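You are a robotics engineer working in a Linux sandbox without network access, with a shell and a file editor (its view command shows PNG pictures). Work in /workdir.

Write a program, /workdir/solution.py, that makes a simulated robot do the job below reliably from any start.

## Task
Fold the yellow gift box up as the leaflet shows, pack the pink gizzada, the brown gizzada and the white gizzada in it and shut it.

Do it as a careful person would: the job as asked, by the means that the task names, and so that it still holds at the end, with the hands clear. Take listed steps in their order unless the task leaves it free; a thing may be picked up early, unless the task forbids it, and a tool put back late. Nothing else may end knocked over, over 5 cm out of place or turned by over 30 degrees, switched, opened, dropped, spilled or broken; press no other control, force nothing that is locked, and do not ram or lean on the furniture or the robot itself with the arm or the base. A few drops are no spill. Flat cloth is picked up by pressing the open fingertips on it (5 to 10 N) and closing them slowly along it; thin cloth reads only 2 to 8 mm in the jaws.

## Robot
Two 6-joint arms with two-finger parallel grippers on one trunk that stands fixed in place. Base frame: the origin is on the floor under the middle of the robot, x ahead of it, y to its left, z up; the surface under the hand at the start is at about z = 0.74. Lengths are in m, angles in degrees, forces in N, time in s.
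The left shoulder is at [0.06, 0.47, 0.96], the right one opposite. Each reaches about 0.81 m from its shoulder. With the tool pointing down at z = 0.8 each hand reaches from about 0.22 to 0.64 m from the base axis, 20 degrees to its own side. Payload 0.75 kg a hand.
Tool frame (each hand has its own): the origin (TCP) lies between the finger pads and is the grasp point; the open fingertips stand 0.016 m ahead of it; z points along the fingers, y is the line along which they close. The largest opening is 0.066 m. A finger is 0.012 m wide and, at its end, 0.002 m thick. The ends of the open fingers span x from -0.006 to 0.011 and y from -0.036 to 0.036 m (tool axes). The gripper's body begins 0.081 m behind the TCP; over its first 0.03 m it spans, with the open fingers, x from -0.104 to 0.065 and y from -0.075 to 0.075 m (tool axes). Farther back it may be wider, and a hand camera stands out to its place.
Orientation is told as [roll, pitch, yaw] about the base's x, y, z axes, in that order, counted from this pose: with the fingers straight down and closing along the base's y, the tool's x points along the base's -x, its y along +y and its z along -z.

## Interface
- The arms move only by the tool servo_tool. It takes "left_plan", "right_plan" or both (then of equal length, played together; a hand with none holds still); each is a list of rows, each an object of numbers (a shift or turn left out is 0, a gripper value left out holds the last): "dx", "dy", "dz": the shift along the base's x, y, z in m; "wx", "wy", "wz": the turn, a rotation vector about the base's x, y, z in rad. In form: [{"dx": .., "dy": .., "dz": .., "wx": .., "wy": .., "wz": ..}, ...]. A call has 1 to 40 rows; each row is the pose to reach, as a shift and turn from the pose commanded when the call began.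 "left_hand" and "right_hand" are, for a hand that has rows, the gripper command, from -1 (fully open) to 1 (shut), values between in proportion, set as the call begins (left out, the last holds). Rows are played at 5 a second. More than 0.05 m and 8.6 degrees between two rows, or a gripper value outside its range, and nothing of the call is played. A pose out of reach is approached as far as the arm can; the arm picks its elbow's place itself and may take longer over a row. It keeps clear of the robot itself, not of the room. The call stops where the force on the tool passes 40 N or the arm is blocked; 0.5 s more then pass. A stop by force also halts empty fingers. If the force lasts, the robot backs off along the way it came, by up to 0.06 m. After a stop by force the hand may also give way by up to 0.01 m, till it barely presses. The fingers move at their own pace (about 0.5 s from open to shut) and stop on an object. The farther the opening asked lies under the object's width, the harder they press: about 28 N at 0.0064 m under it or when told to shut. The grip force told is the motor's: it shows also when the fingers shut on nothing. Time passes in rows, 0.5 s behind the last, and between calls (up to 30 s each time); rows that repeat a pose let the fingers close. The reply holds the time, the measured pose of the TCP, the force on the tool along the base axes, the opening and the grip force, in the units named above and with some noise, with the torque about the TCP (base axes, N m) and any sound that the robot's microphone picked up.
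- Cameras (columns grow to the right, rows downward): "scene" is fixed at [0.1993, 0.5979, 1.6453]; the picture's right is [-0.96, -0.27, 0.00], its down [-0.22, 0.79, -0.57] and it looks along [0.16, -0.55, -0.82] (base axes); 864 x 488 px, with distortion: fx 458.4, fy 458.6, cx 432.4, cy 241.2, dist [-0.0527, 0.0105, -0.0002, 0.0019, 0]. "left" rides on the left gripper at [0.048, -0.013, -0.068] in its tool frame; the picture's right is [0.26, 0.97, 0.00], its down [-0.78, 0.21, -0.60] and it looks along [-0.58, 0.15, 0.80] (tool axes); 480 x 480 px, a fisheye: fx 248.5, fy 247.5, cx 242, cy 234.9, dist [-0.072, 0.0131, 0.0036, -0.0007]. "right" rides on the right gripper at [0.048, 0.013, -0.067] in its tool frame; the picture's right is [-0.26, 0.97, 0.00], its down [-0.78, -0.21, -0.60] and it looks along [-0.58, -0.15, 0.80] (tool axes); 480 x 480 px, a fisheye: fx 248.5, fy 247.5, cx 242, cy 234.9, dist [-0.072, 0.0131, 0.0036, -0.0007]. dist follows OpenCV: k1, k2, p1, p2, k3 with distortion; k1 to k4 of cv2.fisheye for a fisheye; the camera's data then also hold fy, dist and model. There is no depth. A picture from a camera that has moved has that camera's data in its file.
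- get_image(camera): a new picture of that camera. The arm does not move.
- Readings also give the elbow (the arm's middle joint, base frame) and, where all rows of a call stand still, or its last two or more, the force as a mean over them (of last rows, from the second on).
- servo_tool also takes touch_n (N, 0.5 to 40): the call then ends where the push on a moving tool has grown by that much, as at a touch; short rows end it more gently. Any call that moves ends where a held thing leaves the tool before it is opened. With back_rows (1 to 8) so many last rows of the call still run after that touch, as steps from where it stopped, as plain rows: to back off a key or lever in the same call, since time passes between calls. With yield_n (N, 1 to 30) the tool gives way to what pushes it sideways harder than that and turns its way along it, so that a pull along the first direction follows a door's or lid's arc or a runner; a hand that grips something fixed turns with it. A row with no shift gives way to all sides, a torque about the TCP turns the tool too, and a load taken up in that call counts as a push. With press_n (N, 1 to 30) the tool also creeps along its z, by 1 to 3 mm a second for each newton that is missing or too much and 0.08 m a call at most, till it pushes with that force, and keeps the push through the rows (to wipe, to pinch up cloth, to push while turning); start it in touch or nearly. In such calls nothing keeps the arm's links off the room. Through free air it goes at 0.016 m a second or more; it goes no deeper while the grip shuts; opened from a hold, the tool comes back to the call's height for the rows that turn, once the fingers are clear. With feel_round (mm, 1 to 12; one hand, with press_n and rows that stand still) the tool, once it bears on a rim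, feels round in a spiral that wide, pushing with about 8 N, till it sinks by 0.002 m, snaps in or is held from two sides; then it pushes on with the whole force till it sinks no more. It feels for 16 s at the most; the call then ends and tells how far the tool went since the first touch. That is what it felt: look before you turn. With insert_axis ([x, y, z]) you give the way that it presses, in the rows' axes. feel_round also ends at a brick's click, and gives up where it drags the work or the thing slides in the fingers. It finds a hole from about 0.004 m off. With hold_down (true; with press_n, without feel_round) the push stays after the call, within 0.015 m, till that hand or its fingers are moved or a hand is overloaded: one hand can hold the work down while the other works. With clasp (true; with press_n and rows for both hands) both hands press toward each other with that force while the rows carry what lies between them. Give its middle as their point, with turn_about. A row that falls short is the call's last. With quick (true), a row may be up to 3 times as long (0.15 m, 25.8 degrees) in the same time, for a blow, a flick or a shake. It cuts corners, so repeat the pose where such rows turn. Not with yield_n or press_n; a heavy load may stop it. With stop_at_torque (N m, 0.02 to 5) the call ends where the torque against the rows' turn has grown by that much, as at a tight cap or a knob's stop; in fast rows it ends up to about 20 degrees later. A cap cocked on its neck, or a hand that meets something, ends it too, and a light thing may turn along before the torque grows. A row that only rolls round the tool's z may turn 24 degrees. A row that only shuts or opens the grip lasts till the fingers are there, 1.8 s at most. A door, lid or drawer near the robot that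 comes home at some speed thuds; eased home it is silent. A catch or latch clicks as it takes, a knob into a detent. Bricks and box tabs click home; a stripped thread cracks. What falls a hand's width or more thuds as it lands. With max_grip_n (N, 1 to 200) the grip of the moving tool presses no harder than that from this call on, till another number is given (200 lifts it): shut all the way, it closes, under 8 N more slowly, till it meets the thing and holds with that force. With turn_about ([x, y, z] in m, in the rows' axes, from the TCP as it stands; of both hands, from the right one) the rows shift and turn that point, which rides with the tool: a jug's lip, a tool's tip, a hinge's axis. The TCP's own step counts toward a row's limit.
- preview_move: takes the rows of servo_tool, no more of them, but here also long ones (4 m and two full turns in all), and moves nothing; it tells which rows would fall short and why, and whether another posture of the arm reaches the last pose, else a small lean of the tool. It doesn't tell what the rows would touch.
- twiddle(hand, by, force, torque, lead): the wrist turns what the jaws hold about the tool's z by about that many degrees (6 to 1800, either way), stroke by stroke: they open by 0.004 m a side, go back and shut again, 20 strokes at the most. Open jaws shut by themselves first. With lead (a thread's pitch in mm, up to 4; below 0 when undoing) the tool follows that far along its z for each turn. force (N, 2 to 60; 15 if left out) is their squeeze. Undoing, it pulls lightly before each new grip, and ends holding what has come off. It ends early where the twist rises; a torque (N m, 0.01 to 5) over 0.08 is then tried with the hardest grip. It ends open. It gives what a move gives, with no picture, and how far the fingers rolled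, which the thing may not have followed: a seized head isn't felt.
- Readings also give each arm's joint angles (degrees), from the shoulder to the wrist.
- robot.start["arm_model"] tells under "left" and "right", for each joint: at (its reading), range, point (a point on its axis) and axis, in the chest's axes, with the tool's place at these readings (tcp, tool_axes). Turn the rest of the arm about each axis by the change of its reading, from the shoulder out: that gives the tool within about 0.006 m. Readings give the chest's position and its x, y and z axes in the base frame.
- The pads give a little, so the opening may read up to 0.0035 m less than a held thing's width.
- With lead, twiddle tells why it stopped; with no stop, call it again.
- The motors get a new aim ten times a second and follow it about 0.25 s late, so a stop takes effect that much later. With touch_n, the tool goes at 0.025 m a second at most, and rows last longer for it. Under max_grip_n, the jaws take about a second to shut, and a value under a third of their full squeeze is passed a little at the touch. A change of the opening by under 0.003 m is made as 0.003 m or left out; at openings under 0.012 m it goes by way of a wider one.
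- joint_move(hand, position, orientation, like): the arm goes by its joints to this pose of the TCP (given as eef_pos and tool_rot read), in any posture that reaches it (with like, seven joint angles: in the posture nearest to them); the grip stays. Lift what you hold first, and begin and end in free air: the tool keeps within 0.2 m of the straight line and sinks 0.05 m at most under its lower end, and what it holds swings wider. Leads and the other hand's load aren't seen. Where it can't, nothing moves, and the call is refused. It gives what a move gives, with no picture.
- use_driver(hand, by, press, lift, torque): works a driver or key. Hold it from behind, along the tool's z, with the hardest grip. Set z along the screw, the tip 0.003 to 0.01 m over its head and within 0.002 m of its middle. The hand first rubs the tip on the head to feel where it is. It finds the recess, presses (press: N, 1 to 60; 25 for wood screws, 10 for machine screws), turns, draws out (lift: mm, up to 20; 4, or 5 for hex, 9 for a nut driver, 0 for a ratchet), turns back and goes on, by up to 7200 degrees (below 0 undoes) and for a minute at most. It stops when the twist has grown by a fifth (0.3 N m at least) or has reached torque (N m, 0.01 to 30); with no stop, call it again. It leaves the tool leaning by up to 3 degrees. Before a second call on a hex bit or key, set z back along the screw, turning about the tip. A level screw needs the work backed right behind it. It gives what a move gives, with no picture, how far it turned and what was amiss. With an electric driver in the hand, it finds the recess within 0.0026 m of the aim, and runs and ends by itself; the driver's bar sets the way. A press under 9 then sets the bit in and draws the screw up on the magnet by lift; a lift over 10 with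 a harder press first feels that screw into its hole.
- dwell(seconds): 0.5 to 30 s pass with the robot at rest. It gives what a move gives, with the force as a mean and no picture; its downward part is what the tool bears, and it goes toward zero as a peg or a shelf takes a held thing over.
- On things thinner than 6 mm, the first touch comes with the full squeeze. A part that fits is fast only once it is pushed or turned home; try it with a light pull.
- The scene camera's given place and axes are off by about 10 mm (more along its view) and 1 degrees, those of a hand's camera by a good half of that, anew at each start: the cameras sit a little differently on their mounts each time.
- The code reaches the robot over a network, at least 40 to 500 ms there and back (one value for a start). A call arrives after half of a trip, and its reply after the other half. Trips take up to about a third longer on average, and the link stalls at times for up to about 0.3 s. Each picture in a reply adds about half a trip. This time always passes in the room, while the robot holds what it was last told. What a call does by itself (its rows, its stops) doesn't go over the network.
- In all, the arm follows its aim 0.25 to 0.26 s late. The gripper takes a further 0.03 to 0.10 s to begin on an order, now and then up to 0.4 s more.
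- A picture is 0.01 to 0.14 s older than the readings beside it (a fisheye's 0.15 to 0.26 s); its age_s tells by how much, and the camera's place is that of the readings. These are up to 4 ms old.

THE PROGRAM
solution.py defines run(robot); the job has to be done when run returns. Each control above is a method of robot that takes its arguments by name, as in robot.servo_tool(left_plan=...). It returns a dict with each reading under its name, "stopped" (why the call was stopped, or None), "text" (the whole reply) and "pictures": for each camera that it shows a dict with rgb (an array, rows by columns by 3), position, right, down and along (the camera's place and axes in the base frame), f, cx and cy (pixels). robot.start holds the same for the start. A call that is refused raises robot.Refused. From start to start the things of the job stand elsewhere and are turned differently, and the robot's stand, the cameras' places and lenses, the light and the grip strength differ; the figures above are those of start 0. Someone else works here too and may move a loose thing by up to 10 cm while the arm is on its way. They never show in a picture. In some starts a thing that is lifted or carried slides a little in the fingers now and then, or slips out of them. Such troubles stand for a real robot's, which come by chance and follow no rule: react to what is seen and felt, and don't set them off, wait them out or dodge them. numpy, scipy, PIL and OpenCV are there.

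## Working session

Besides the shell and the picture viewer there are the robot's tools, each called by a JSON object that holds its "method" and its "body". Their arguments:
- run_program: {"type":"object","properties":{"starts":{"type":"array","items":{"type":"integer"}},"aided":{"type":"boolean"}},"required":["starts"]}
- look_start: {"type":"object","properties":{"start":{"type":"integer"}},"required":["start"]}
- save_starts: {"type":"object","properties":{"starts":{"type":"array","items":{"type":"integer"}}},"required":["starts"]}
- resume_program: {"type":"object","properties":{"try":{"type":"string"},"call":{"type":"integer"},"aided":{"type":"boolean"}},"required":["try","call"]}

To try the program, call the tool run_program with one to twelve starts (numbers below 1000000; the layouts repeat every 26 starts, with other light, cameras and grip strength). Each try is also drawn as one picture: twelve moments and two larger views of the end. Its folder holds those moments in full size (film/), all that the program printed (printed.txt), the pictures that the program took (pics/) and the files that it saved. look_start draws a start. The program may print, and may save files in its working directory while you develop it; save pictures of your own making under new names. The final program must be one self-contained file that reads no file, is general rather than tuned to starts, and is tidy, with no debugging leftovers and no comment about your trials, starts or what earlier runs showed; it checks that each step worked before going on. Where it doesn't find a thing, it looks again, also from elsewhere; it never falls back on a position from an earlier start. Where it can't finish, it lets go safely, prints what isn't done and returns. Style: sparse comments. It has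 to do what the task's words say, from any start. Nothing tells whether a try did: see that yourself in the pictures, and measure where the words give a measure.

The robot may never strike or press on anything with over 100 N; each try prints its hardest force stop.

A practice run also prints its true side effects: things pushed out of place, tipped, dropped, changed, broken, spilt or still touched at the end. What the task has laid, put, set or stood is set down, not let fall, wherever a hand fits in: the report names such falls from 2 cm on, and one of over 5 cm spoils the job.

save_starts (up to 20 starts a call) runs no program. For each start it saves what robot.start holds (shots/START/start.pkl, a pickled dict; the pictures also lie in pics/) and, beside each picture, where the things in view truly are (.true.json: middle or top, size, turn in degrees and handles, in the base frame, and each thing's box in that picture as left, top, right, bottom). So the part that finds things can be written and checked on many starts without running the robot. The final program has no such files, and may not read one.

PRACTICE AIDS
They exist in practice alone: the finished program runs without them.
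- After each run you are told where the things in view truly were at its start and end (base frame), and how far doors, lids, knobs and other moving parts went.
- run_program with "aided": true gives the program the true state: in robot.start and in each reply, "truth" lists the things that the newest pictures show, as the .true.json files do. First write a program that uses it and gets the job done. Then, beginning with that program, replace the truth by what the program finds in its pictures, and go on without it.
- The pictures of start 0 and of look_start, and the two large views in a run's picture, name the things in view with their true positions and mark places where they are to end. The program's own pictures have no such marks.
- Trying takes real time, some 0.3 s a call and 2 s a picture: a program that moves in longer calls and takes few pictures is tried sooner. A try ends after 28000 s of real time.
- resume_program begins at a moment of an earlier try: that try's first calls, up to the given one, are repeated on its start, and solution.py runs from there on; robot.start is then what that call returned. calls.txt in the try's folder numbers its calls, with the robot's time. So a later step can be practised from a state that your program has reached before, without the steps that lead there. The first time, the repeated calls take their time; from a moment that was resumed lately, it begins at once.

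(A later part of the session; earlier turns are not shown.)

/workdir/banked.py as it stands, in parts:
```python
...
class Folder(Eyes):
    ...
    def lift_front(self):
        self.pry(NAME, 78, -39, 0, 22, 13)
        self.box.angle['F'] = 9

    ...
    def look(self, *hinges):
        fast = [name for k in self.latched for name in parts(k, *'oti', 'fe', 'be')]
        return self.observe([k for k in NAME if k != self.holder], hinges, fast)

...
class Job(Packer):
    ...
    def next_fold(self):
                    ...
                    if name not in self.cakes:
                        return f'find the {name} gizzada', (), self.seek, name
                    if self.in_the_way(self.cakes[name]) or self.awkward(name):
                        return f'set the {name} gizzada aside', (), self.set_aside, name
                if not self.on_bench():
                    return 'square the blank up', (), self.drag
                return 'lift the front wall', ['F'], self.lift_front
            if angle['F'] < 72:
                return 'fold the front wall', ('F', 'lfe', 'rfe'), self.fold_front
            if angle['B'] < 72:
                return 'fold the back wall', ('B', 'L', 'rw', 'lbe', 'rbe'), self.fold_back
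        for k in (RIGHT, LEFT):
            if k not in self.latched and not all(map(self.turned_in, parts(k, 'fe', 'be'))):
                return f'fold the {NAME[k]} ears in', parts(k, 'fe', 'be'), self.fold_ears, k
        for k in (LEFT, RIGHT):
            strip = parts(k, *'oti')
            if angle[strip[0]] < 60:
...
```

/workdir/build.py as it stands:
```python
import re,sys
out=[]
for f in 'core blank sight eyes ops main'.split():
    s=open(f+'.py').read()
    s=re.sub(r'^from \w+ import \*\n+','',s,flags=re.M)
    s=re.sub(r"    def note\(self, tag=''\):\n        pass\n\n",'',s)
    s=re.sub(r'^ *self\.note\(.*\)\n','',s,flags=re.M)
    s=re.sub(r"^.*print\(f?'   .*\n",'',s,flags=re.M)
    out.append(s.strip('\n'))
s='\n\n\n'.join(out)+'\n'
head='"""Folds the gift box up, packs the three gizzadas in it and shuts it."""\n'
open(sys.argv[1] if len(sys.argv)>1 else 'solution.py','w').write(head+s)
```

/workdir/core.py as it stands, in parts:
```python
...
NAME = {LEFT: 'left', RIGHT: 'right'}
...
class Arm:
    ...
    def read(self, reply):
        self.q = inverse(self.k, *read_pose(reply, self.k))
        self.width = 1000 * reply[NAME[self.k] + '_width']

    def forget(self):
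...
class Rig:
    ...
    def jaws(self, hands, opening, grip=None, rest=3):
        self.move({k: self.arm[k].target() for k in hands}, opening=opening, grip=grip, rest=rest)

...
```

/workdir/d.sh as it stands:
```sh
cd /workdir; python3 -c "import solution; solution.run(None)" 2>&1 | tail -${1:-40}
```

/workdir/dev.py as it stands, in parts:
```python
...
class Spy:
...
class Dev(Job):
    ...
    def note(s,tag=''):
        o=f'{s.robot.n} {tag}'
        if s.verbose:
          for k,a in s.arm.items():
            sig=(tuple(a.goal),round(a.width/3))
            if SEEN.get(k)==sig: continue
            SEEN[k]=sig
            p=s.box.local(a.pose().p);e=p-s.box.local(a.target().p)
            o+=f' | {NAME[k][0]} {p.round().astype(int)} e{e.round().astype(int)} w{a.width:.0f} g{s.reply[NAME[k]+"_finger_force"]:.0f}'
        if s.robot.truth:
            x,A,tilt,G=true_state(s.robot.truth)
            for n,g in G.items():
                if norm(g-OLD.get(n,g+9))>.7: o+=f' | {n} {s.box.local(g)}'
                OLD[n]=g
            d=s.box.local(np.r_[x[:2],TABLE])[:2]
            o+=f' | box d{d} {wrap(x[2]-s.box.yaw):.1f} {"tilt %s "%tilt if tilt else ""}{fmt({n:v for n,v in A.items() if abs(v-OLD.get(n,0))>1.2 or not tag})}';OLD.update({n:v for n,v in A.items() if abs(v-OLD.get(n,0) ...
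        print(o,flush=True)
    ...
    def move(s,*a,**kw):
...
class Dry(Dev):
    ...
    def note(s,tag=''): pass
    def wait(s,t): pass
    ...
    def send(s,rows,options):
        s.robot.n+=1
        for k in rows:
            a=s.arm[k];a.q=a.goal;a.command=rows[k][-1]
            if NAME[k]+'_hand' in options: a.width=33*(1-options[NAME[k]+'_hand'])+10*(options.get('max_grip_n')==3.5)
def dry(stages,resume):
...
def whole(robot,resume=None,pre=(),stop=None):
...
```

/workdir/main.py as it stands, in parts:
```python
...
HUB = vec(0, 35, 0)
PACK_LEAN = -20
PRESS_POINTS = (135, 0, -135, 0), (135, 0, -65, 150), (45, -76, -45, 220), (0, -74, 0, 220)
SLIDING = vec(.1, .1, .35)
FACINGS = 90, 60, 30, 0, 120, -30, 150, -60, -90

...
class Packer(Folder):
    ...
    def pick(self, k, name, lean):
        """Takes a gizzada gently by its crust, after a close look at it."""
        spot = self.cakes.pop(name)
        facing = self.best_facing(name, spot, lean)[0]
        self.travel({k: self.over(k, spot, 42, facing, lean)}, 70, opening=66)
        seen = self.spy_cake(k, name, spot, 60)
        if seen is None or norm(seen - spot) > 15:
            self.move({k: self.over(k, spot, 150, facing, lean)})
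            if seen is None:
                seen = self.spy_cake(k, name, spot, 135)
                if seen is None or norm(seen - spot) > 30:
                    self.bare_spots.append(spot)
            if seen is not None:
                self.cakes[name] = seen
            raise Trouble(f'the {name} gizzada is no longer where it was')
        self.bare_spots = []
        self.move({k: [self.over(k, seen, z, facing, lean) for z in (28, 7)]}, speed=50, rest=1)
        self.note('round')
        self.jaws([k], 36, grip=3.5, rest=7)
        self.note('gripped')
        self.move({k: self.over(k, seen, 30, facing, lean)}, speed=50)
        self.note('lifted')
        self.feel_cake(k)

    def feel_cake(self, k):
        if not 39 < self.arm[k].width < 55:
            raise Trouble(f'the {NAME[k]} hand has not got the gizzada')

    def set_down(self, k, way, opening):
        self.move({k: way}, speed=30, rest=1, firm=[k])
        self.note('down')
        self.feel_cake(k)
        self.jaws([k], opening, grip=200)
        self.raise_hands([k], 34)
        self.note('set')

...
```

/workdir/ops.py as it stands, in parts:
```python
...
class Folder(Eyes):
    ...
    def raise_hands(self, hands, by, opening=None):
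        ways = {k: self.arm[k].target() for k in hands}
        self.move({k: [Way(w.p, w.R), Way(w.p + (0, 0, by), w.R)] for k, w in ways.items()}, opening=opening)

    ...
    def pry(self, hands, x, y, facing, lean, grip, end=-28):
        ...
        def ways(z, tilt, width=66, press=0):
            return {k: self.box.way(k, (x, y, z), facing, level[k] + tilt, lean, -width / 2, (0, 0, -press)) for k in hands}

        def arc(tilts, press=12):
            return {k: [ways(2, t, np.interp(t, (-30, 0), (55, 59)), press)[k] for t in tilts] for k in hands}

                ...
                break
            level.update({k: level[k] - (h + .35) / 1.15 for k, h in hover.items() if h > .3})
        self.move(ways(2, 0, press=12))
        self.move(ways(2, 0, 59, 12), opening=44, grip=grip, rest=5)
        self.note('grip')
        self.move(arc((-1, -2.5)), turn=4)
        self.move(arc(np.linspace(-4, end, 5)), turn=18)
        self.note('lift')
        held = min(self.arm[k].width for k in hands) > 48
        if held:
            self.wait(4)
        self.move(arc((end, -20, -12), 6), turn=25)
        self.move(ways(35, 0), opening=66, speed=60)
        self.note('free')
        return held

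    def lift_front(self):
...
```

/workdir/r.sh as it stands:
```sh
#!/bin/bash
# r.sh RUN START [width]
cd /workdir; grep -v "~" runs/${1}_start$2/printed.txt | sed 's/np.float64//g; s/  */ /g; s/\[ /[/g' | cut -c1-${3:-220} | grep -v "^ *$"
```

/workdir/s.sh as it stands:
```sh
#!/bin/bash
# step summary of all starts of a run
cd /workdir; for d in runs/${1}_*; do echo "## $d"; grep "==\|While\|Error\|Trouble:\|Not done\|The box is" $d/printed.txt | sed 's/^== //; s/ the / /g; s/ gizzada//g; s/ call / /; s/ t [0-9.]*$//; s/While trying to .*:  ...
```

{"method": "resume_program", "body": {"try": "083_start47", "call": 178}}

```text
start 47: the program ran to its end; ended at 325 s after 3 calls; force stops 1, the hardest at 40 N; side effects: none; picture: runs/089_start47/film.png
truly, at the start (base frame, m): yellow gift box middle [0.378, -0.095, 0.741], turned -87.0 degrees; pink gizzada middle [0.375, 0.251, 0.749], turned 79.0 degrees; yellow gift box inside top [0.382, -0.094, 0.743], turned -87.0 degrees; brown gizzada middle [0.685, 0.206, 0.749], turned 29.0 degrees; white gizzada middle [0.511, -0.288, 0.749], turned 88.0 degrees; yellow gift box front wall middle [0.303, -0.099, 0.741], turned to 0.0 degrees (shut 90.0, open 0.0); yellow gift box right front ear middle [0.311, -0.225, 0.741], turned to -0.0 degrees (shut 90.0, open 0.0); yellow gift box right outer wall middle [0.385, -0.227, 0.741], turned to -0.0 degrees (shut 90.0, open 0.0); yellow gift box right wall top middle [0.387, -0.254, 0.741], turned to 0.0 degrees (shut 90.0, open 0.0); yellow gift box right inner wall middle [0.388, -0.281, 0.741], turned to 0.0 degrees (shut 90.0, open 0.0); yellow gift box left inner wall middle [0.369, 0.091, 0.741], turned to 0.0 degrees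 (shut 90.0, open 0.0); yellow gift box back wall middle [0.454, -0.091, 0.741], turned to -0.0 degrees (shut 90.0, open 0.0); yellow gift box right back ear middle [0.459, -0.218, 0.741], turned to 0.0 degrees (shut 90.0, open 0.0); yellow gift box left wall top middle [0.37, 0.065, 0.741], turned to 0.0 degrees (shut 90.0, open 0.0); yellow gift box left outer wall middle [0.372, 0.038, 0.741], turned to -0.0 degrees (shut 90.0, open 0.0); yellow gift box left front ear middle [0.298, 0.028, 0.741], turned to -0.0 degrees (shut 90.0, open 0.0)
truly, at the end (base frame, m): yellow gift box middle [0.403, -0.007, 0.742], turned -91.0 degrees; pink gizzada middle [0.451, 0.346, 0.749], turned 78.0 degrees; brown gizzada middle [0.61, 0.347, 0.749], turned 88.0 degrees; white gizzada middle [0.452, -0.344, 0.749], turned 58.0 degrees; yellow gift box left front ear middle [0.332, 0.121, 0.746], turned to 0.0 degrees (shut 90.0, open 0.0); yellow gift box right front ear middle [0.327, -0.133, 0.746], turned to 0.0 degrees (shut 90.0, open 0.0); yellow gift box front wall middle [0.328, -0.006, 0.747], turned to 12.7 degrees (shut 90.0, open 0.0); yellow gift box left outer wall middle [0.406, 0.125, 0.742], turned to 0.4 degrees (shut 90.0, open 0.0); yellow gift box right outer wall middle [0.401, -0.139, 0.742], turned to 0.0 degrees (shut 90.0, open 0.0); yellow gift box left wall top middle [0.406, 0.153, 0.742], turned to 0.1 degrees (shut 90.0, open 0.0); yellow gift box right wall top middle [0.4, -0.167, 0.742], turned to 0.1 degrees (shut 90.0, open 0.0); yellow gift box left inner wall middle [0.407, 0.179, 0.742], turned to -0.0 degrees (shut 90.0, open 0.0); yellow gift box right inner wall middle [0.399, -0.193, 0.742], turned to -0.0 degrees (shut 90.0,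 open 0.0); yellow gift box left back ear middle [0.48, 0.119, 0.742], turned to 0.0 degrees (shut 90.0, open 0.0); yellow gift box right back ear middle [0.475, -0.135, 0.742], turned to 0.1 degrees (shut 90.0, open 0.0); yellow gift box back wall middle [0.479, -0.008, 0.742], turned to -0.0 degrees (shut 90.0, open 0.0)
truly, parts that move: yellow gift box front wall turns from 90 (shut) to 0 (open) degrees: 0 at the start, 0 to 34.2 on the way, 12.7 at the end; yellow gift box right front ear turns from 90 (shut) to 0 (open) degrees: -0 at the start, -0 to -0 on the way, 0 at the end; yellow gift box right outer wall turns from 90 (shut) to 0 (open) degrees: -0 at the start, -0 to 0.1 on the way, 0 at the end; yellow gift box right wall top turns from 90 (shut) to 0 (open) degrees: 0 at the start, 0 to 0.1 on the way, 0.1 at the end; yellow gift box right inner wall turns from 90 (shut) to 0 (open) degrees: 0 at the start, 0 to 0 on the way, -0 at the end; yellow gift box left inner wall turns from 90 (shut) to 0 (open) degrees: 0 at the start, 0 to 0 on the way, -0 at the end; yellow gift box back wall turns from 90 (shut) to 0 (open) degrees: -0 at the start, -0 to -0 on the way, -0 at the end; yellow gift box right back ear turns from 90 (shut) to 0 (open) degrees: 0 at the start, 0 to 0.1 on the way, 0.1 at the end
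{'left_eef_pos': [0.3377, 0.0709, 0.7727], 'left_tool_rot': [-27.1, -19.8, -83.4], 'left_force': [1.5, -2.4, 0.2], 'left_ft_torque': [-0.03, -0.05, 0.15], 'left_width': 0.0509, 'left_finger_force': 0.0, 'left_joint angles': [42.3, 45.3, 0.0, 83.7, 37.9, 61.9, -67.5], 'right_eef_pos': [0.3295, -0.0806, 0.7686], 'right_tool_rot': [25.2, -19.5, 83.0], 'right_force': [-6.4, -5.1, 2.5], 'right_ft_torque': [0.01, -0.11, 0.09], 'right_width': 0.0454, 'right_finger_force': 0.1, 'right_joint angles': [42.6, 42.9, 0.0, 89.0, 37.9, 57.7, -68.3]}
```

```bash
cd /workdir && python3 - <<'E'
def sub(f,a,b):
    s=open(f).read(); assert s.count(a)==1,(f,a,s.count(a)); open(f,'w').write(s.replace(a,b))
sub('core.py',"""        self.width = 1000 * reply[NAME[self.k] + '_width']
""","""        self.width, self.squeeze = 1000 * reply[NAME[self.k] + '_width'], reply[NAME[self.k] + '_finger_force']
""")
sub('ops.py',"""        held = min(self.arm[k].width for k in hands) > 48
        if held:
            self.wait(4)
        self.move(arc((end, -20, -12), 6), turn=25)
        self.move(ways(35, 0), opening=66, speed=60)
        self.note('free')
        return held
""","""        if min(self.arm[k].width for k in hands) > 48:
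            self.wait(4)
            self.move(arc((end, -20, -12), 6), turn=25)
        else:
            self.raise_hands(hands, 8)
        self.move(ways(35, 0), opening=66, speed=60)
        self.note('free')
""")
sub('main.py',"""PACK_LEAN = -20
""","""PACK_LEAN = -20
# a gizzada is soft: this opening squeezes it with about 3.5 N, and more steadily than a limit on the grip does
CAKE_GRIP = 43
""")
sub('main.py',"self.jaws([k], 36, grip=3.5, rest=7)","self.jaws([k], CAKE_GRIP, rest=5)")
sub('main.py',"if not 39 < self.arm[k].width < 55:","if self.arm[k].squeeze < .9 or self.arm[k].width > CAKE_GRIP + 7:")
sub('main.py',"self.jaws([k], opening, grip=200)","self.jaws([k], opening)")
sub('dev.py',"+10*(options.get('max_grip_n')==3.5)",";a.squeeze=3")
sub('dev.py',"""w{a.width:.0f} g{s.reply[NAME[k]+"_finger_force"]:.0f}'""","""w{a.width:.1f} g{s.reply[NAME[k]+"_finger_force"]:.1f}'""")
sub('dev.py',"sig=(tuple(a.goal),round(a.width/3))","sig=(tuple(a.goal),round(a.width/3),tag in('gripped','lifted','down'))")
E
cat devsol.py; ./s.sh 077 | cut -c1-700; ./s.sh 080 | cut -c1-700;  ./s.sh 081 | cut -c1-700; ./s.sh 082 | cut -c1-700; ls runs/*/hist.pkl | tail -22 | tr '\n' ' '
```

```text
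import sys; sys.path.insert(0,'/workdir')
from dev import *
def run(robot):
    if robot is None:
        return dry(['j.__dict__.update(packed={},bench=352,station=395,edge=190,left=450,right=-500,cakes=dict(pink=vec(450,335),brown=vec(360,345),white=vec(450,-345)),leaflet=np.linspace((620,-200),(620,200),40)),setattr(j.box,"place",vec(352,0,-90)),j.stand_by(NAME),j.look()','setattr(j,"attempt",lambda *a:(print(j.task),Job.attempt(j,*a))),j.work(),j.spread(0,5),j.reseat_side(LEFT)'],None)
    whole(robot)
## runs/077_start17
shut lid 583;SUCCESS 607;
## runs/080_start42
set pink aside 106;set white aside 120;square blank up 134;square blank up 142;square blank up 150;square blank up 158;square blank up 166;lift front wall 174;lift front wall 187;!!force on tool passed its limit at 40 N (the readings are from after stop); commanded pose is now measured on;fold front wall 210;fold back wall 224;fold right ears in 260;fold left ears in 284;raise left side 312;roll left side in 324;raise right side 349;roll right side in 373;stand box in middle 396;pack pink 409;pack brown 426;make room for white 443;pack white 456;fold tuck flap 473;fold left wing 495;fold right wing 515;bend lid 535;shut lid 546;SUCCESS 570;
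## runs/080_start44
set pink aside 106;set brown aside 120;square blank up 134;square blank up 142;square blank up 150;square blank up 158;lift front wall 166;lift front wall 179;fold front wall 192;fold back wall 206;fold right ears in 241;fold left ears in 265;raise left side 293;roll left side in 305;raise right side 328;roll right side in 352;stand box in middle 379;roll right side in 392;press right side home 429;roll right side in 447;press right side home 474;press right side home 492;press right side home 510;press right side home 528;press right side home 546;FAILED Traceback (most recent last):;core.Trouble: several attempts have failed;
## runs/081_start42
fold front wall 200;
## runs/082_start42
!!test.;!!test.;find pink 445;pack pink 457;make room for white 475;pack white 488;fold tuck flap 505;
runs/070_start11/hist.pkl runs/070_start12/hist.pkl runs/070_start15/hist.pkl runs/070_start24/hist.pkl runs/070_start7/hist.pkl runs/070_start8/hist.pkl runs/071_start12/hist.pkl runs/072_start12/hist.pkl runs/073_start12/hist.pkl runs/073_start17/hist.pkl runs/073_start21/hist.pkl runs/073_start23/hist.pkl runs/073_start24/hist.pkl runs/073_start3/hist.pkl runs/074_start17/hist.pkl runs/075_start17/hist.pkl runs/076_start17/hist.pkl runs/077_start17/hist.pkl runs/080_start42/hist.pkl runs/080_start44/hist.pkl runs/081_start42/hist.pkl runs/082_start42/hist.pkl 
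```

```bash
cd /workdir && cat > solution.py <<'E'
import sys; sys.path.insert(0,'/workdir')
from dev import *
def run(robot):
    whole(robot,resume=('080_start42',409),stop='fold the tuck')
E
```

```text
(no output)
```

{"method": "resume_program", "body": {"try": "080_start42", "call": 409, "aided": true}}

```text
start 42: the program ran to its end; ended at 930 s after 64 calls; force stops 0; side effects: none; picture: runs/090_start42/film.png
truly, at the start (base frame, m): yellow gift box middle [0.365, 0.013, 0.741], turned 136.0 degrees; pink gizzada middle [0.465, 0.203, 0.749], turned 1.0 degrees; yellow gift box inside top [0.362, 0.011, 0.743], turned 136.0 degrees; brown gizzada middle [0.505, 0.32, 0.749], turned -68.0 degrees; white gizzada middle [0.356, -0.292, 0.749], turned -32.0 degrees; yellow gift box right front ear middle [0.326, 0.155, 0.741], turned to -0.0 degrees (shut 90.0, open 0.0); yellow gift box right wall top middle [0.251, 0.125, 0.741], turned to -0.0 degrees (shut 90.0, open 0.0); yellow gift box right outer wall middle [0.271, 0.106, 0.741], turned to -0.0 degrees (shut 90.0, open 0.0); yellow gift box right inner wall middle [0.232, 0.144, 0.741], turned to -0.0 degrees (shut 90.0, open 0.0); yellow gift box front wall middle [0.418, 0.067, 0.741], turned to 0.0 degrees (shut 90.0, open 0.0); yellow gift box left lid wing middle [0.341, -0.174, 0.741], turned to 0.0 degrees (shut 90.0, open 0.0); yellow gift box left back ear middle [0.404, -0.129, 0.741], turned to 0.0 degrees (shut 90.0, open 0.0); yellow gift box lid middle [0.26, -0.093, 0.741], turned to -0.0 degrees (shut 90.0, open 0.0); yellow gift box back wall middle [0.312, -0.041, 0.741], turned to -0.0 degrees (shut 90.0, open 0.0); yellow gift box tuck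 flap middle [0.211, -0.143, 0.741], turned to 0.0 degrees (shut 90.0, open 0.0); yellow gift box right back ear middle [0.223, 0.049, 0.741], turned to 0.0 degrees (shut 90.0, open 0.0)
truly, at the end (base frame, m): yellow gift box middle [0.392, 0.018, 0.741], turned -91.0 degrees; pink gizzada middle [0.395, 0.077, 0.752], turned 3.0 degrees; yellow gift box inside top [0.396, 0.018, 0.743], turned -91.0 degrees; brown gizzada middle [0.399, -0.044, 0.752], turned -65.0 degrees; white gizzada middle [0.395, 0.017, 0.752], turned 25.0 degrees; yellow gift box right lid wing middle [0.442, -0.097, 0.841], turned to 2.3 degrees (shut 90.0, open 0.0); yellow gift box left lid wing middle [0.445, 0.131, 0.841], turned to 0.8 degrees (shut 90.0, open 0.0); yellow gift box tuck flap middle [0.444, 0.017, 0.91], turned to 0.0 degrees (shut 90.0, open 0.0); yellow gift box left wall top middle [0.393, 0.123, 0.79], turned to 80.6 degrees (shut 90.0, open 0.0); yellow gift box right wall top middle [0.391, -0.087, 0.79], turned to 79.9 degrees (shut 90.0, open 0.0); yellow gift box lid middle [0.444, 0.017, 0.839], turned to -0.1 degrees (shut 90.0, open 0.0); yellow gift box left inner wall middle [0.393, 0.119, 0.767], turned to 98.5 degrees (shut 90.0, open 0.0); yellow gift box right inner wall middle [0.391, -0.084, 0.767], turned to 99.1 degrees (shut 90.0, open 0.0); yellow gift box left outer wall middle [0.393, 0.126, 0.766], turned to 89.5 degrees (shut 90.0, open 0.0); yellow gift box right outer wall middle [0.391, -0.091, 0.766], turned to 89.5 degrees (shut 90.0, open 0.0); yellow gift box back wall middle [0.443, 0.017, 0.766], turned to 89.7 degrees (shut 90.0, open 0.0)
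truly, parts that move: yellow gift box right front ear turns from 90 (shut) to 0 (open) degrees: -0 at the start, -0 to -0 on the way, -0 at the end; yellow gift box right wall top turns from 90 (shut) to 0 (open) degrees: -0 at the start, -0 to 79.9 on the way, 79.9 at the end; yellow gift box right outer wall turns from 90 (shut) to 0 (open) degrees: -0 at the start, -0 to 89.5 on the way, 89.5 at the end; yellow gift box right inner wall turns from 90 (shut) to 0 (open) degrees: -0 at the start, -0 to 99.1 on the way, 99.1 at the end; yellow gift box front wall turns from 90 (shut) to 0 (open) degrees: 0 at the start, 0 to 89.9 on the way, 89.9 at the end; yellow gift box left lid wing turns from 90 (shut) to 0 (open) degrees: 0 at the start, 0 to 0.8 on the way, 0.8 at the end; yellow gift box left back ear turns from 90 (shut) to 0 (open) degrees: 0 at the start, 0 to 0 on the way, 0 at the end; yellow gift box lid turns from 90 (shut) to 0 (open) degrees: -0 at the start, -0.1 to -0 on the way, -0.1 at the end
```

```bash
cd /workdir && ./r.sh 090 42 190 | grep -v "cake\|agreement\|seen"
```

```text
== pack the pink gizzada call 409 t 808.2
413 round | l [-337 -52 7] e[1 1 0] w65.7 g0.1 | r [139 23 209] e[0 0 2] w66.0 g0.0 | pink [-338.5 -56.8 9. ] | brown [-305.2 107.7 9. ] | white [359.6 64.8 9. ] | box d[-1.1 -0.2] 0.4 B=90 
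414 gripped | l [-338 -53 7] e[0 0 0] w43.8 g3.2 | r [139 23 210] e[0 0 2] w66.0 g0.1 | box d[-1.1 -0.2] 0.4 
415 lifted | l [-339 -55 30] e[-1 -1 0] w43.8 g3.2 | pink [-339.5 -57.9 32. ] | box d[-1.1 -0.2] 0.4 
419 down | l [-46 3 10] e[-2 0 1] w43.8 g3.5 | pink [-47.4 2. 12. ] | box d[-1. -0.3] 0.4 F=90
421 set | l [-42 5 43] e[2 2 0] w56.7 g0.0 | r [140 24 211] e[0 1 3] w66.0 g0.1 | box d[-1.1 -0.3] 0.4 
426 looked | l [-139 18 210] e[2 0 2] w65.7 g0.1 | r [139 22 207] e[1 0 -1] w66.0 g0.0 | box d[-1.6 0.1] 0.3 
== pack the brown gizzada call 426 t 839.3
430 round | l [-303 112 6] e[0 0 -1] w65.7 g0.1 | box d[-1.6 0.1] 0.3 
431 gripped | l [-304 112 5] e[0 0 -2] w43.8 g3.0 | r [139 23 208] e[0 0 0] w66.0 g0.1 | brown [-306.7 108.2 9. ] | box d[-1.6 0.1] 0.3 
432 lifted | l [-306 111 27] e[-2 -1 -3] w43.5 g3.4 | brown [-308.7 108.1 32. ] | box d[-1.6 0.1] 0.3 
436 down | l [43 4 8] e[-1 1 -1] w43.5 g2.9 | brown [41. 3.8 12. ] | box d[-1.6 0. ] 0.4 
438 set | l [44 5 44] e[0 2 1] w56.7 g0.2 | r [139 23 208] e[0 1 0] w66.0 g0.1 | brown [39. 3.7 12. ] | box d[-1.6 0. ] 0.4 
443 looked | l [-139 17 209] e[0 0 1] w65.7 g0.1 | r [141 23 208] e[1 1 0] w66.0 g0.1 | box d[-1.4 -0.1] 0.3 
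== make room for the white gizzada call 443 t 871.8
450 spread | l [0 3 11] e[0 0 0] w51.9 g0.2 | pink [-59.7 1.9 12. ] | brown [54.2 7.7 12. ] | box d[-1.3 -0.2] 0.3 
456 looked | l [-140 18 208] e[0 0 1] w66.0 g0.0 | r [139 24 209] e[0 2 2] w66.0 g0.1 | box d[-1.5 0. ] 0.3 
== pack the white gizzada call 456 t 897.5
460 round | r [360 66 8] e[-1 3 1] w66.0 g0.0 | box d[-1.4 -0. ] 0.3 
461 gripped | l [-140 19 211] e[1 1 3] w66.0 g0.1 | r [360 65 8] e[-1 2 1] w44.1 g3.0 | white [357.1 66.5 9. ] | box d[-1.4 -0. ] 0.3 
462 lifted | r [361 64 30] e[0 1 0] w43.8 g2.8 | white [358.2 65.6 32. ] | box d[-1.4 -0. ] 0.3 
466 down | r [1 3 9] e[1 0 0] w43.8 g3.2 | white [-0.9 3. 12. ] | box d[-1.4 -0. ] 0.3 
468 set | l [-140 20 213] e[0 2 6] w66.0 g0.0 | r [0 4 44] e[0 1 1] w57.0 g0.0 | pink [-60.9 2.1 12. ] | brown [60. 8. 12.] | box d[-1.4 -0. ] 0.3 
473 looked | l [-140 19 207] e[0 1 0] w66.0 g0.1 | r [138 22 208] e[-1 -1 0] w66.0 g0.2 | box d[-1.4 0.2] 0.3 
== fold the tuck flap call 473 t 928.9
```

```bash
cd /workdir && cat > solution.py <<'E'
import sys; sys.path.insert(0,'/workdir')
from dev import *
import inspect,textwrap,ops
def run(robot):
    src=textwrap.dedent(inspect.getsource(ops.Folder.pry)).replace('> 48:','> 99:')
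    ns=dict(vars(ops));exec(src,ns);ops.Folder.pry=ns['pry']
    Spy.forces=True
    whole(robot,resume=('080_start42',174),pre=['j.lift_front(),j.look("F")']*2,stop='fold the front')
E
```

```text
(no output)
```

{"method": "resume_program", "body": {"try": "080_start42", "call": 174, "aided": true}}

```text
start 42: the program ran to its end; ended at 378 s after 26 calls; force stops 0; side effects: none; picture: runs/091_start42/film.png
truly, at the start (base frame, m): yellow gift box middle [0.365, 0.013, 0.741], turned 136.0 degrees; pink gizzada middle [0.465, 0.203, 0.749], turned 1.0 degrees; yellow gift box inside top [0.362, 0.011, 0.743], turned 136.0 degrees; brown gizzada middle [0.505, 0.32, 0.749], turned -68.0 degrees; white gizzada middle [0.356, -0.292, 0.749], turned -32.0 degrees; yellow gift box right front ear middle [0.326, 0.155, 0.741], turned to -0.0 degrees (shut 90.0, open 0.0); yellow gift box right wall top middle [0.251, 0.125, 0.741], turned to -0.0 degrees (shut 90.0, open 0.0); yellow gift box right outer wall middle [0.271, 0.106, 0.741], turned to -0.0 degrees (shut 90.0, open 0.0); yellow gift box right inner wall middle [0.232, 0.144, 0.741], turned to -0.0 degrees (shut 90.0, open 0.0); yellow gift box front wall middle [0.418, 0.067, 0.741], turned to 0.0 degrees (shut 90.0, open 0.0); yellow gift box left lid wing middle [0.341, -0.174, 0.741], turned to 0.0 degrees (shut 90.0, open 0.0); yellow gift box left back ear middle [0.404, -0.129, 0.741], turned to 0.0 degrees (shut 90.0, open 0.0); yellow gift box lid middle [0.26, -0.093, 0.741], turned to -0.0 degrees (shut 90.0, open 0.0); yellow gift box back wall middle [0.312, -0.041, 0.741], turned to -0.0 degrees (shut 90.0, open 0.0); yellow gift box tuck flap middle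 [0.211, -0.143, 0.741], turned to 0.0 degrees (shut 90.0, open 0.0); yellow gift box right back ear middle [0.223, 0.049, 0.741], turned to 0.0 degrees (shut 90.0, open 0.0)
truly, at the end (base frame, m): yellow gift box middle [0.353, 0.002, 0.742], turned -89.0 degrees; pink gizzada middle [0.341, 0.356, 0.749], turned 61.0 degrees; yellow gift box inside top [0.357, 0.002, 0.743], turned -89.0 degrees; brown gizzada middle [0.505, 0.32, 0.749], turned -68.0 degrees; white gizzada middle [0.451, -0.344, 0.749], turned -3.0 degrees; yellow gift box right outer wall middle [0.356, -0.13, 0.742], turned to 0.1 degrees (shut 90.0, open 0.0); yellow gift box right wall top middle [0.356, -0.158, 0.742], turned to 0.3 degrees (shut 90.0, open 0.0); yellow gift box left outer wall middle [0.351, 0.135, 0.742], turned to 0.1 degrees (shut 90.0, open 0.0); yellow gift box left wall top middle [0.351, 0.162, 0.742], turned to 0.1 degrees (shut 90.0, open 0.0); yellow gift box right inner wall middle [0.357, -0.184, 0.742], turned to -0.0 degrees (shut 90.0, open 0.0); yellow gift box left inner wall middle [0.35, 0.189, 0.742], turned to -0.0 degrees (shut 90.0, open 0.0); yellow gift box right back ear middle [0.43, -0.123, 0.742], turned to 0.1 degrees (shut 90.0, open 0.0); yellow gift box left back ear middle [0.425, 0.131, 0.742], turned to 0.1 degrees (shut 90.0, open 0.0); yellow gift box right front ear middle [0.282, -0.126, 0.747], turned to 0.1 degrees (shut 90.0, open 0.0); yellow gift box left front ear middle [0.278, 0.128, 0.747], turned to 0.1 degrees (shut 90.0, open 0.0); yellow gift box left lid wing middle [0.502, 0.119, 0.742], turned to 0.1 degrees (shut 90.0, open 0.0)
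truly, parts that move: yellow gift box right front ear turns from 90 (shut) to 0 (open) degrees: -0 at the start, -0 to 0.1 on the way, 0.1 at the end; yellow gift box right wall top turns from 90 (shut) to 0 (open) degrees: -0 at the start, -0 to 0.3 on the way, 0.3 at the end; yellow gift box right outer wall turns from 90 (shut) to 0 (open) degrees: -0 at the start, -0.1 to 0.1 on the way, 0.1 at the end; yellow gift box right inner wall turns from 90 (shut) to 0 (open) degrees: -0 at the start, -0 to -0 on the way, -0 at the end; yellow gift box front wall turns from 90 (shut) to 0 (open) degrees: 0 at the start, 0 to 34.6 on the way, 13.3 at the end; yellow gift box left lid wing turns from 90 (shut) to 0 (open) degrees: 0 at the start, 0 to 0.1 on the way, 0.1 at the end; yellow gift box left back ear turns from 90 (shut) to 0 (open) degrees: 0 at the start, 0 to 0.1 on the way, 0.1 at the end; yellow gift box lid turns from 90 (shut) to 0 (open) degrees: -0 at the start, -0 to -0 on the way, 0 at the end
```

```bash
cd /workdir && ./r.sh 091 42 170 | grep -v "cake\|agreement\|hover" | sed -E 's/^( F [0-9]+ \[[^]]*\] \[[^]]*\]).*\] /\1 /'
```

```text
 F 175 [0.9, -1.3, 2.2] [1.1, 1.5, 2.7] 0.0657 0.066
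 F 176 [-3.2, 7.3, 15.6] [0.6, -3.9, 15.7] 0.0657 0.0657
 F 177 [-2.9, 5.0, 16.6] [-5.4, -7.5, 20.2] 0.0657 0.0657
 F 178 [5.3, -5.2, 6.5] [4.0, 4.7, 8.0] 0.0657 0.066
 F 179 [-6.1, 7.3, 19.2] [-6.6, -10.0, 21.7] 0.0573 0.0585
179 grip | l [-73 -70 4] e[0 -2 1] w57.3 g12.3 | r [74 -70 5] e[1 -2 2] w58.5 g12.1 | pink [-355.6 -7.9 9. ] | brown [-318.3 155.8 9. ] | white [345.3 96.5 9. ] | box d[-
 F 180 [-5.5, 6.6, 20.6] [-5.5, -8.5, 20.8] 0.0573 0.0585
 F 181 [-3.3, 2.2, 15.0] [-4.3, -3.3, 16.7] 0.0435 0.0435
181 lift | l [-71 -64 16] e[1 -1 0] w43.5 g0.1 | r [72 -63 16] e[0 0 0] w43.5 g0.2 | box d[-1.5 -0.9] 0.4 F=5
 F 182 [2.9, -5.0, -5.6] [3.5, 5.8, -4.5] 0.0447 0.0447
 F 183 [4.1, -5.2, -4.5] [4.3, 5.3, -4.8] 0.0657 0.0657
183 free | l [-72 -73 35] e[1 -1 0] w65.7 g0.0 | r [71 -72 35] e[-1 0 0] w65.7 g0.1 | box d[-1.6 -0.9] 0.4 
 F 184 [0.9, -1.1, -4.4] [-0.4, 1.4, -4.9] 0.0657 0.0657
 F 185 [0.3, -0.1, -3.7] [0.6, 0.9, -3.5] 0.0657 0.0657
187 looked | l [-140 25 208] e[-1 2 1] w65.7 g0.1 | r [140 20 207] e[0 0 -1] w65.7 g0.0 | box d[-1.4 0.4] 0.3 
 seen [350.4 0.6 270.5] F=6/5
 F 188 [-0.2, -0.5, 2.7] [1.5, 2.2, 2.9] 0.0657 0.0657
 F 189 [0.4, 4.7, 15.1] [-2.1, -7.9, 17.8] 0.0654 0.0654
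 F 190 [-4.6, 7.1, 22.4] [-3.8, -6.0, 19.4] 0.0654 0.0654
 F 191 [3.5, -2.7, 10.3] [3.3, 1.6, 9.9] 0.0654 0.0657
 F 192 [-5.5, 10.0, 21.5] [-7.0, -9.0, 22.5] 0.0564 0.0597
192 grip | l [-72 -70 4] e[0 -1 2] w56.4 g10.7 | r [72 -70 5] e[0 -1 2] w59.7 g12.3 | box d[-1.5 -0.8] 0.3 
 F 193 [-4.2, 8.1, 20.6] [-6.6, -8.7, 23.2] 0.0564 0.0594
 F 194 [-8.7, 5.6, 18.2] [-8.4, -7.5, 20.6] 0.0471 0.0474
194 lift | l [-72 -70 16] e[1 -7 0] w47.1 g6.4 | r [71 -71 17] e[-1 -8 2] w47.4 g7.1 | box d[-1.5 -0.8] 0.3 F=35
 F 195 [1.3, -3.1, -4.5] [2.9, 3.7, -5.4] 0.0453 0.0453
 F 196 [3.1, -5.9, -4.0] [5.3, 5.8, -5.9] 0.066 0.066
196 free | l [-72 -72 36] e[1 0 0] w66.0 g0.0 | r [71 -72 35] e[-1 0 0] w66.0 g0.1 | box d[-1.7 3.1] 0.4 B=-2 F=13
 F 197 [0.0, -1.1, -4.1] [0.4, 1.0, -4.2] 0.066 0.066
 F 198 [-0.5, -0.7, -4.7] [-0.6, 0.4, -4.8] 0.066 0.066
200 looked | l [-138 19 208] e[1 -1 0] w66.0 g0.0 | r [139 16 208] e[-2 1 1] w66.0 g0.0 | box d[-1.3 0.6] 0.3 L=2
 seen [352.8 1.1 270.7] F=14/13
== fold the front wall call 200 t 376.4
```

```bash
cd /workdir && sed -i 's/^# a gizzada is soft: this opening.*/# the opening at which the jaws hold a soft gizzada with about 3 N/' main.py && cp devsol.py solution.py && ./d.sh 3 | cut -c1-150; python3 build.py && python3 -c "import solution" && diff banked.py solution.py; grep -c "print(" solution.py; grep -n "#" solution.py | cut -c1-140; python3 -m pyflakes solution.py 2>&1 | head
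```

```text
   ~ 295 R.f-/L=-11 R.f-/T=-8 R.f+/T=-3 R.f-/F=-2 R.f+/F=-2 R.f-/rw=2
   ~ 304 R.f-/L=-11 R.f-/T=-8 R.f+/T=-3 R.f-/F=-2 R.f+/F=-2 R.f-/rw=2
== dry setattr(j,"attempt",lambda *a:(print(j.task),Job.attempt(j,*a))),j.work(),j.spread(0,5),j.reseat_side(LEFT) 304
139c139
<         self.width = 1000 * reply[NAME[self.k] + '_width']
---
>         self.width, self.squeeze = 1000 * reply[NAME[self.k] + '_width'], reply[NAME[self.k] + '_finger_force']
929,930c929
<         held = min(self.arm[k].width for k in hands) > 48
<         if held:
---
>         if min(self.arm[k].width for k in hands) > 48:
932c931,933
<         self.move(arc((end, -20, -12), 6), turn=25)
---
>             self.move(arc((end, -20, -12), 6), turn=25)
>         else:
>             self.raise_hands(hands, 8)
934d934
<         return held
1258a1259,1260
> # the opening at which the jaws hold a soft gizzada with about 3 N
> CAKE_GRIP = 43
1312c1314
<         self.jaws([k], 36, grip=3.5, rest=7)
---
>         self.jaws([k], CAKE_GRIP, rest=5)
1317c1319
<         if not 39 < self.arm[k].width < 55:
---
>         if self.arm[k].squeeze < .9 or self.arm[k].width > CAKE_GRIP + 7:
1323c1325
<         self.jaws([k], opening, grip=200)
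---
>         self.jaws([k], opening)
3
24:# ---------------------------------------------------------------- geometry (mm, degrees, N)
61:# ---------------------------------------------------------------- arms
72:# a pose of the fingertips, with the force and moment that they are to exert there
305:# ---------------------------------------------------------------- the box (x along it, y toward the lid)
315:# F, B, L, T: front wall, back wall, lid and tuck flap. On either side (l, r): fe and be, the walls' ears; w, the lid's wing;
316:# o, t, i: the side strip's outer wall, top and inner wall.
317:# panel: (the panel that carries it, a point of its crease, the crease's axis and sense, outline on the flat blank)
394:# ---------------------------------------------------------------- pictures
638:# ---------------------------------------------------------------- the table and what else is on it
733:# ---------------------------------------------------------------- looking
736:# facing, tilt, lean and the camera's distance
740:# the fingertips' place to the side and ahead, facing and lean
865:# ---------------------------------------------------------------- folding
867:# a fingertip's way round a flap's crease: outward from it, and into the box
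1255:# ---------------------------------------------------------------- shifting the blank and the gizzadas
1259:# the opening at which the jaws hold a soft gizzada with about 3 N
1445:# ---------------------------------------------------------------- the job
python3.13: No module named pyflakes
```

{"method": "run_program", "body": {"starts": [54,56,57,58,61,62,64,65,66,68,71,73]}}

```text
start 54: the program ran to its end; ended at 506 s after 292 calls; force stops 0; side effects: pink gizzada broken; picture: runs/092_start54/film.png
truly, at the start (base frame, m): yellow gift box middle [0.399, -0.086, 0.741], turned 7.0 degrees; pink gizzada middle [0.241, 0.223, 0.749], turned -154.0 degrees; yellow gift box inside top [0.398, -0.082, 0.743], turned 7.0 degrees; brown gizzada middle [0.341, 0.295, 0.749], turned 95.0 degrees; white gizzada middle [0.343, -0.37, 0.749], turned -149.0 degrees; yellow gift box tuck flap middle [0.372, 0.133, 0.741], turned to 0.0 degrees (shut 90.0, open 0.0); yellow gift box lid middle [0.38, 0.063, 0.741], turned to -0.0 degrees (shut 90.0, open 0.0); yellow gift box left lid wing middle [0.267, 0.05, 0.741], turned to 0.0 degrees (shut 90.0, open 0.0); yellow gift box back wall middle [0.389, -0.011, 0.741], turned to -0.0 degrees (shut 90.0, open 0.0); yellow gift box left back ear middle [0.264, -0.028, 0.741], turned to 0.0 degrees (shut 90.0, open 0.0); yellow gift box right lid wing middle [0.493, 0.078, 0.741], turned to 0.0 degrees (shut 90.0, open 0.0); yellow gift box right back ear middle [0.516, 0.004, 0.741], turned to 0.0 degrees (shut 90.0, open 0.0); yellow gift box front wall middle [0.408, -0.16, 0.741], turned to 0.0 degrees (shut 90.0, open 0.0); yellow gift box left front ear middle [0.282, -0.175,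 0.741], turned to -0.0 degrees (shut 90.0, open 0.0); yellow gift box left outer wall middle [0.267, -0.102, 0.741], turned to -0.0 degrees (shut 90.0, open 0.0); yellow gift box left wall top middle [0.24, -0.105, 0.741], turned to 0.0 degrees (shut 90.0, open 0.0)
truly, at the end (base frame, m): yellow gift box middle [0.399, -0.086, 0.741], turned 7.0 degrees; pink gizzada middle [0.234, 0.218, 0.749], turned -154.0 degrees; yellow gift box inside top [0.398, -0.082, 0.743], turned 7.0 degrees; brown gizzada middle [0.341, 0.295, 0.749], turned 95.0 degrees; white gizzada middle [0.343, -0.37, 0.749], turned -149.0 degrees; yellow gift box lid middle [0.38, 0.063, 0.741], turned to -0.0 degrees (shut 90.0, open 0.0); yellow gift box back wall middle [0.389, -0.011, 0.741], turned to -0.0 degrees (shut 90.0, open 0.0); yellow gift box front wall middle [0.408, -0.16, 0.741], turned to 0.0 degrees (shut 90.0, open 0.0); yellow gift box right lid wing middle [0.493, 0.078, 0.741], turned to 0.0 degrees (shut 90.0, open 0.0); yellow gift box tuck flap middle [0.372, 0.133, 0.741], turned to 0.0 degrees (shut 90.0, open 0.0); yellow gift box right back ear middle [0.516, 0.004, 0.741], turned to 0.0 degrees (shut 90.0, open 0.0); yellow gift box right front ear middle [0.534, -0.144, 0.741], turned to -0.0 degrees (shut 90.0, open 0.0); yellow gift box left front ear middle [0.282, -0.175, 0.741], turned to -0.0 degrees (shut 90.0, open 0.0); yellow gift box left lid wing middle [0.267, 0.05, 0.741], turned to 0.0 degrees (shut 90.0, open 0.0); yellow gift box right outer wall middle [0.53, -0.069, 0.741], turned to -0.0 degrees (shut 90.0, open 0.0); yellow gift box left back ear middle [0.264, -0.028, 0.741], turned to 0.0 degrees (shut 90.0, open 0.0)
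truly, parts that move: yellow gift box tuck flap turns from 90 (shut) to 0 (open) degrees: 0 at the start, 0 to 0 on the way, 0 at the end; yellow gift box lid turns from 90 (shut) to 0 (open) degrees: -0 at the start, -0 to -0 on the way, -0 at the end; yellow gift box left lid wing turns from 90 (shut) to 0 (open) degrees: 0 at the start, 0 to 0 on the way, 0 at the end; yellow gift box back wall turns from 90 (shut) to 0 (open) degrees: -0 at the start, -0 to -0 on the way, -0 at the end; yellow gift box left back ear turns from 90 (shut) to 0 (open) degrees: 0 at the start, 0 to 0 on the way, 0 at the end; yellow gift box right lid wing turns from 90 (shut) to 0 (open) degrees: 0 at the start, 0 to 0 on the way, 0 at the end; yellow gift box right back ear turns from 90 (shut) to 0 (open) degrees: 0 at the start, 0 to 0 on the way, 0 at the end; yellow gift box front wall turns from 90 (shut) to 0 (open) degrees: 0 at the start, 0 to 0 on the way, 0 at the end
While trying to set the pink gizzada aside: a move was cut short (stopped in row 4 (left hand): the held thing left the tool; the commanded pose is now the measured one).
While trying to set the pink gizzada aside: a move was cut short (stopped in row 4 (left hand): the held thing left the tool; the commanded pose is now the measured one).
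While trying to set the pink gizzada aside: a move was cut short (stopped in row 4 (left hand): the held thing left the tool; the commanded pose is now the measured one).
While trying to set the pink gizzada aside: a move was cut short (stopped in row 4 (left hand): the held thing left the tool; the commanded pose is now the measured one).
While trying to set the pink gizzada aside: a move was cut short (stopped in row 4 (left hand): the held thing left the tool; the commanded pose is now the measured one).
While trying to set the pink gizzada aside: a move was cut short (stopped in row 2 (left hand): the held thing left the tool; the commanded pose is now the measured one).
Not done: could not set the pink gizzada aside (several attempts have failed), so the box is not folded, packed and shut.

start 56: the program ran to its end; ended at 879 s after 522 calls; force stops 0; side effects: none; picture: runs/092_start56/film.png
truly, at the start (base frame, m): yellow gift box middle [0.358, -0.022, 0.741], turned -119.0 degrees; pink gizzada middle [0.406, 0.279, 0.749], turned 165.0 degrees; yellow gift box inside top [0.362, -0.024, 0.743], turned -119.0 degrees; brown gizzada middle [0.523, 0.225, 0.749], turned -115.0 degrees; white gizzada middle [0.294, -0.312, 0.749], turned 106.0 degrees; yellow gift box right back ear middle [0.361, -0.169, 0.741], turned to 0.0 degrees (shut 90.0, open 0.0); yellow gift box right lid wing middle [0.434, -0.195, 0.741], turned to 0.0 degrees (shut 90.0, open 0.0); yellow gift box right outer wall middle [0.294, -0.138, 0.741], turned to -0.0 degrees (shut 90.0, open 0.0); yellow gift box back wall middle [0.424, -0.059, 0.741], turned to -0.0 degrees (shut 90.0, open 0.0); yellow gift box right wall top middle [0.28, -0.162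, 0.741], turned to 0.0 degrees (shut 90.0, open 0.0); yellow gift box lid middle [0.489, -0.095, 0.741], turned to -0.0 degrees (shut 90.0, open 0.0); yellow gift box right inner wall middle [0.268, -0.185, 0.741], turned to 0.0 degrees (shut 90.0, open 0.0); yellow gift box tuck flap middle [0.55, -0.13, 0.741], turned to 0.0 degrees (shut 90.0, open 0.0); yellow gift box right front ear middle [0.232, -0.097, 0.741], turned to -0.0 degrees (shut 90.0, open 0.0); yellow gift box front wall middle [0.293, 0.014, 0.741], turned to 0.0 degrees (shut 90.0, open 0.0); yellow gift box left lid wing middle [0.545, 0.004, 0.741], turned to 0.0 degrees (shut 90.0, open 0.0)
truly, at the end (base frame, m): yellow gift box left wall top middle [0.392, 0.121, 0.79], turned to 80.1 degrees (shut 90.0, open 0.0); yellow gift box right wall top middle [0.398, -0.089, 0.79], turned to 83.0 degrees (shut 90.0, open 0.0); yellow gift box left lid wing middle [0.392, 0.111, 0.77], turned to 96.4 degrees (shut 90.0, open 0.0); yellow gift box left inner wall middle [0.392, 0.118, 0.767], turned to 98.9 degrees (shut 90.0, open 0.0); yellow gift box right lid wing middle [0.397, -0.079, 0.77], turned to 96.4 degrees (shut 90.0, open 0.0); yellow gift box left outer wall middle [0.392, 0.125, 0.766], turned to 89.5 degrees (shut 90.0, open 0.0); yellow gift box right outer wall middle [0.398, -0.092, 0.766], turned to 89.4 degrees (shut 90.0, open 0.0); yellow gift box right inner wall middle [0.398, -0.085, 0.767], turned to 96.1 degrees (shut 90.0, open 0.0); yellow gift box lid middle [0.395, 0.016, 0.787], turned to 91.1 degrees (shut 90.0, open 0.0); yellow gift box back wall middle [0.446, 0.018, 0.766], turned to 91.6 degrees (shut 90.0, open 0.0); yellow gift box front wall middle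 [0.343, 0.015, 0.765], turned to 88.9 degrees (shut 90.0, open 0.0); yellow gift box tuck flap middle [0.346, 0.015, 0.764], turned to 88.4 degrees (shut 90.0, open 0.0); gift box leaflet middle [0.758, 0.03, 0.873], turned -85.0 degrees
truly, parts that move: yellow gift box right back ear turns from 90 (shut) to 0 (open) degrees: 0 at the start, -25 to 172 on the way, 89.4 at the end; yellow gift box right lid wing turns from 90 (shut) to 0 (open) degrees: 0 at the start, -8.2 to 172 on the way, 96.4 at the end; yellow gift box right outer wall turns from 90 (shut) to 0 (open) degrees: -0 at the start, -1.6 to 90.7 on the way, 89.4 at the end; yellow gift box back wall turns from 90 (shut) to 0 (open) degrees: -0 at the start, -0 to 146.7 on the way, 91.6 at the end; yellow gift box right wall top turns from 90 (shut) to 0 (open) degrees: 0 at the start, 0 to 99.1 on the way, 83 at the end; yellow gift box lid turns from 90 (shut) to 0 (open) degrees: -0 at the start, -0 to 91.1 on the way, 91.1 at the end; yellow gift box right inner wall turns from 90 (shut) to 0 (open) degrees: 0 at the start, 0 to 107.7 on the way, 96.1 at the end; yellow gift box tuck flap turns from 90 (shut) to 0 (open) degrees: 0 at the start, 0 to 132.1 on the way, 88.4 at the end
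The box is folded, packed and shut.

start 57: the program ran to its end; ended at 937 s after 598 calls; force stops 0; side effects: none; picture: runs/092_start57/film.png
truly, at the start (base frame, m): yellow gift box middle [0.358, -0.045, 0.741], turned -96.0 degrees; pink gizzada middle [0.639, 0.155, 0.749], turned -47.0 degrees; yellow gift box inside top [0.362, -0.046, 0.743], turned -96.0 degrees; brown gizzada middle [0.51, 0.246, 0.749], turned -167.0 degrees; white gizzada middle [0.548, -0.268, 0.749], turned 155.0 degrees; yellow gift box left wall top middle [0.373, 0.114, 0.741], turned to 0.0 degrees (shut 90.0, open 0.0); yellow gift box left front ear middle [0.296, 0.088, 0.741], turned to -0.0 degrees (shut 90.0, open 0.0); yellow gift box left inner wall middle [0.376, 0.14, 0.741], turned to 0.0 degrees (shut 90.0, open 0.0); yellow gift box left outer wall middle [0.371, 0.087, 0.741], turned to -0.0 degrees (shut 90.0, open 0.0); yellow gift box right outer wall middle [0.345, -0.177, 0.741], turned to -0.0 degrees (shut 90.0, open 0.0); yellow gift box right front ear middle [0.272, -0.164, 0.741], turned to -0.0 degrees (shut 90.0, open 0.0); yellow gift box right wall top middle [0.343, -0.204, 0.741], turned to 0.0 degrees (shut 90.0, open 0.0); yellow gift box left back ear middle [0.444, 0.074, 0.741], turned to 0.0 degrees (shut 90.0, open 0.0); yellow gift box right inner wall middle [0.34, -0.231, 0.741], turned to 0.0 degrees (shut 90.0, open 0.0); yellow gift box right back ear middle [0.42, -0.179, 0.741], turned to 0.0 degrees (shut 90.0, open 0.0); yellow gift box front wall middle [0.283, -0.038, 0.741], turned to 0.0 degrees (shut 90.0, open 0.0)
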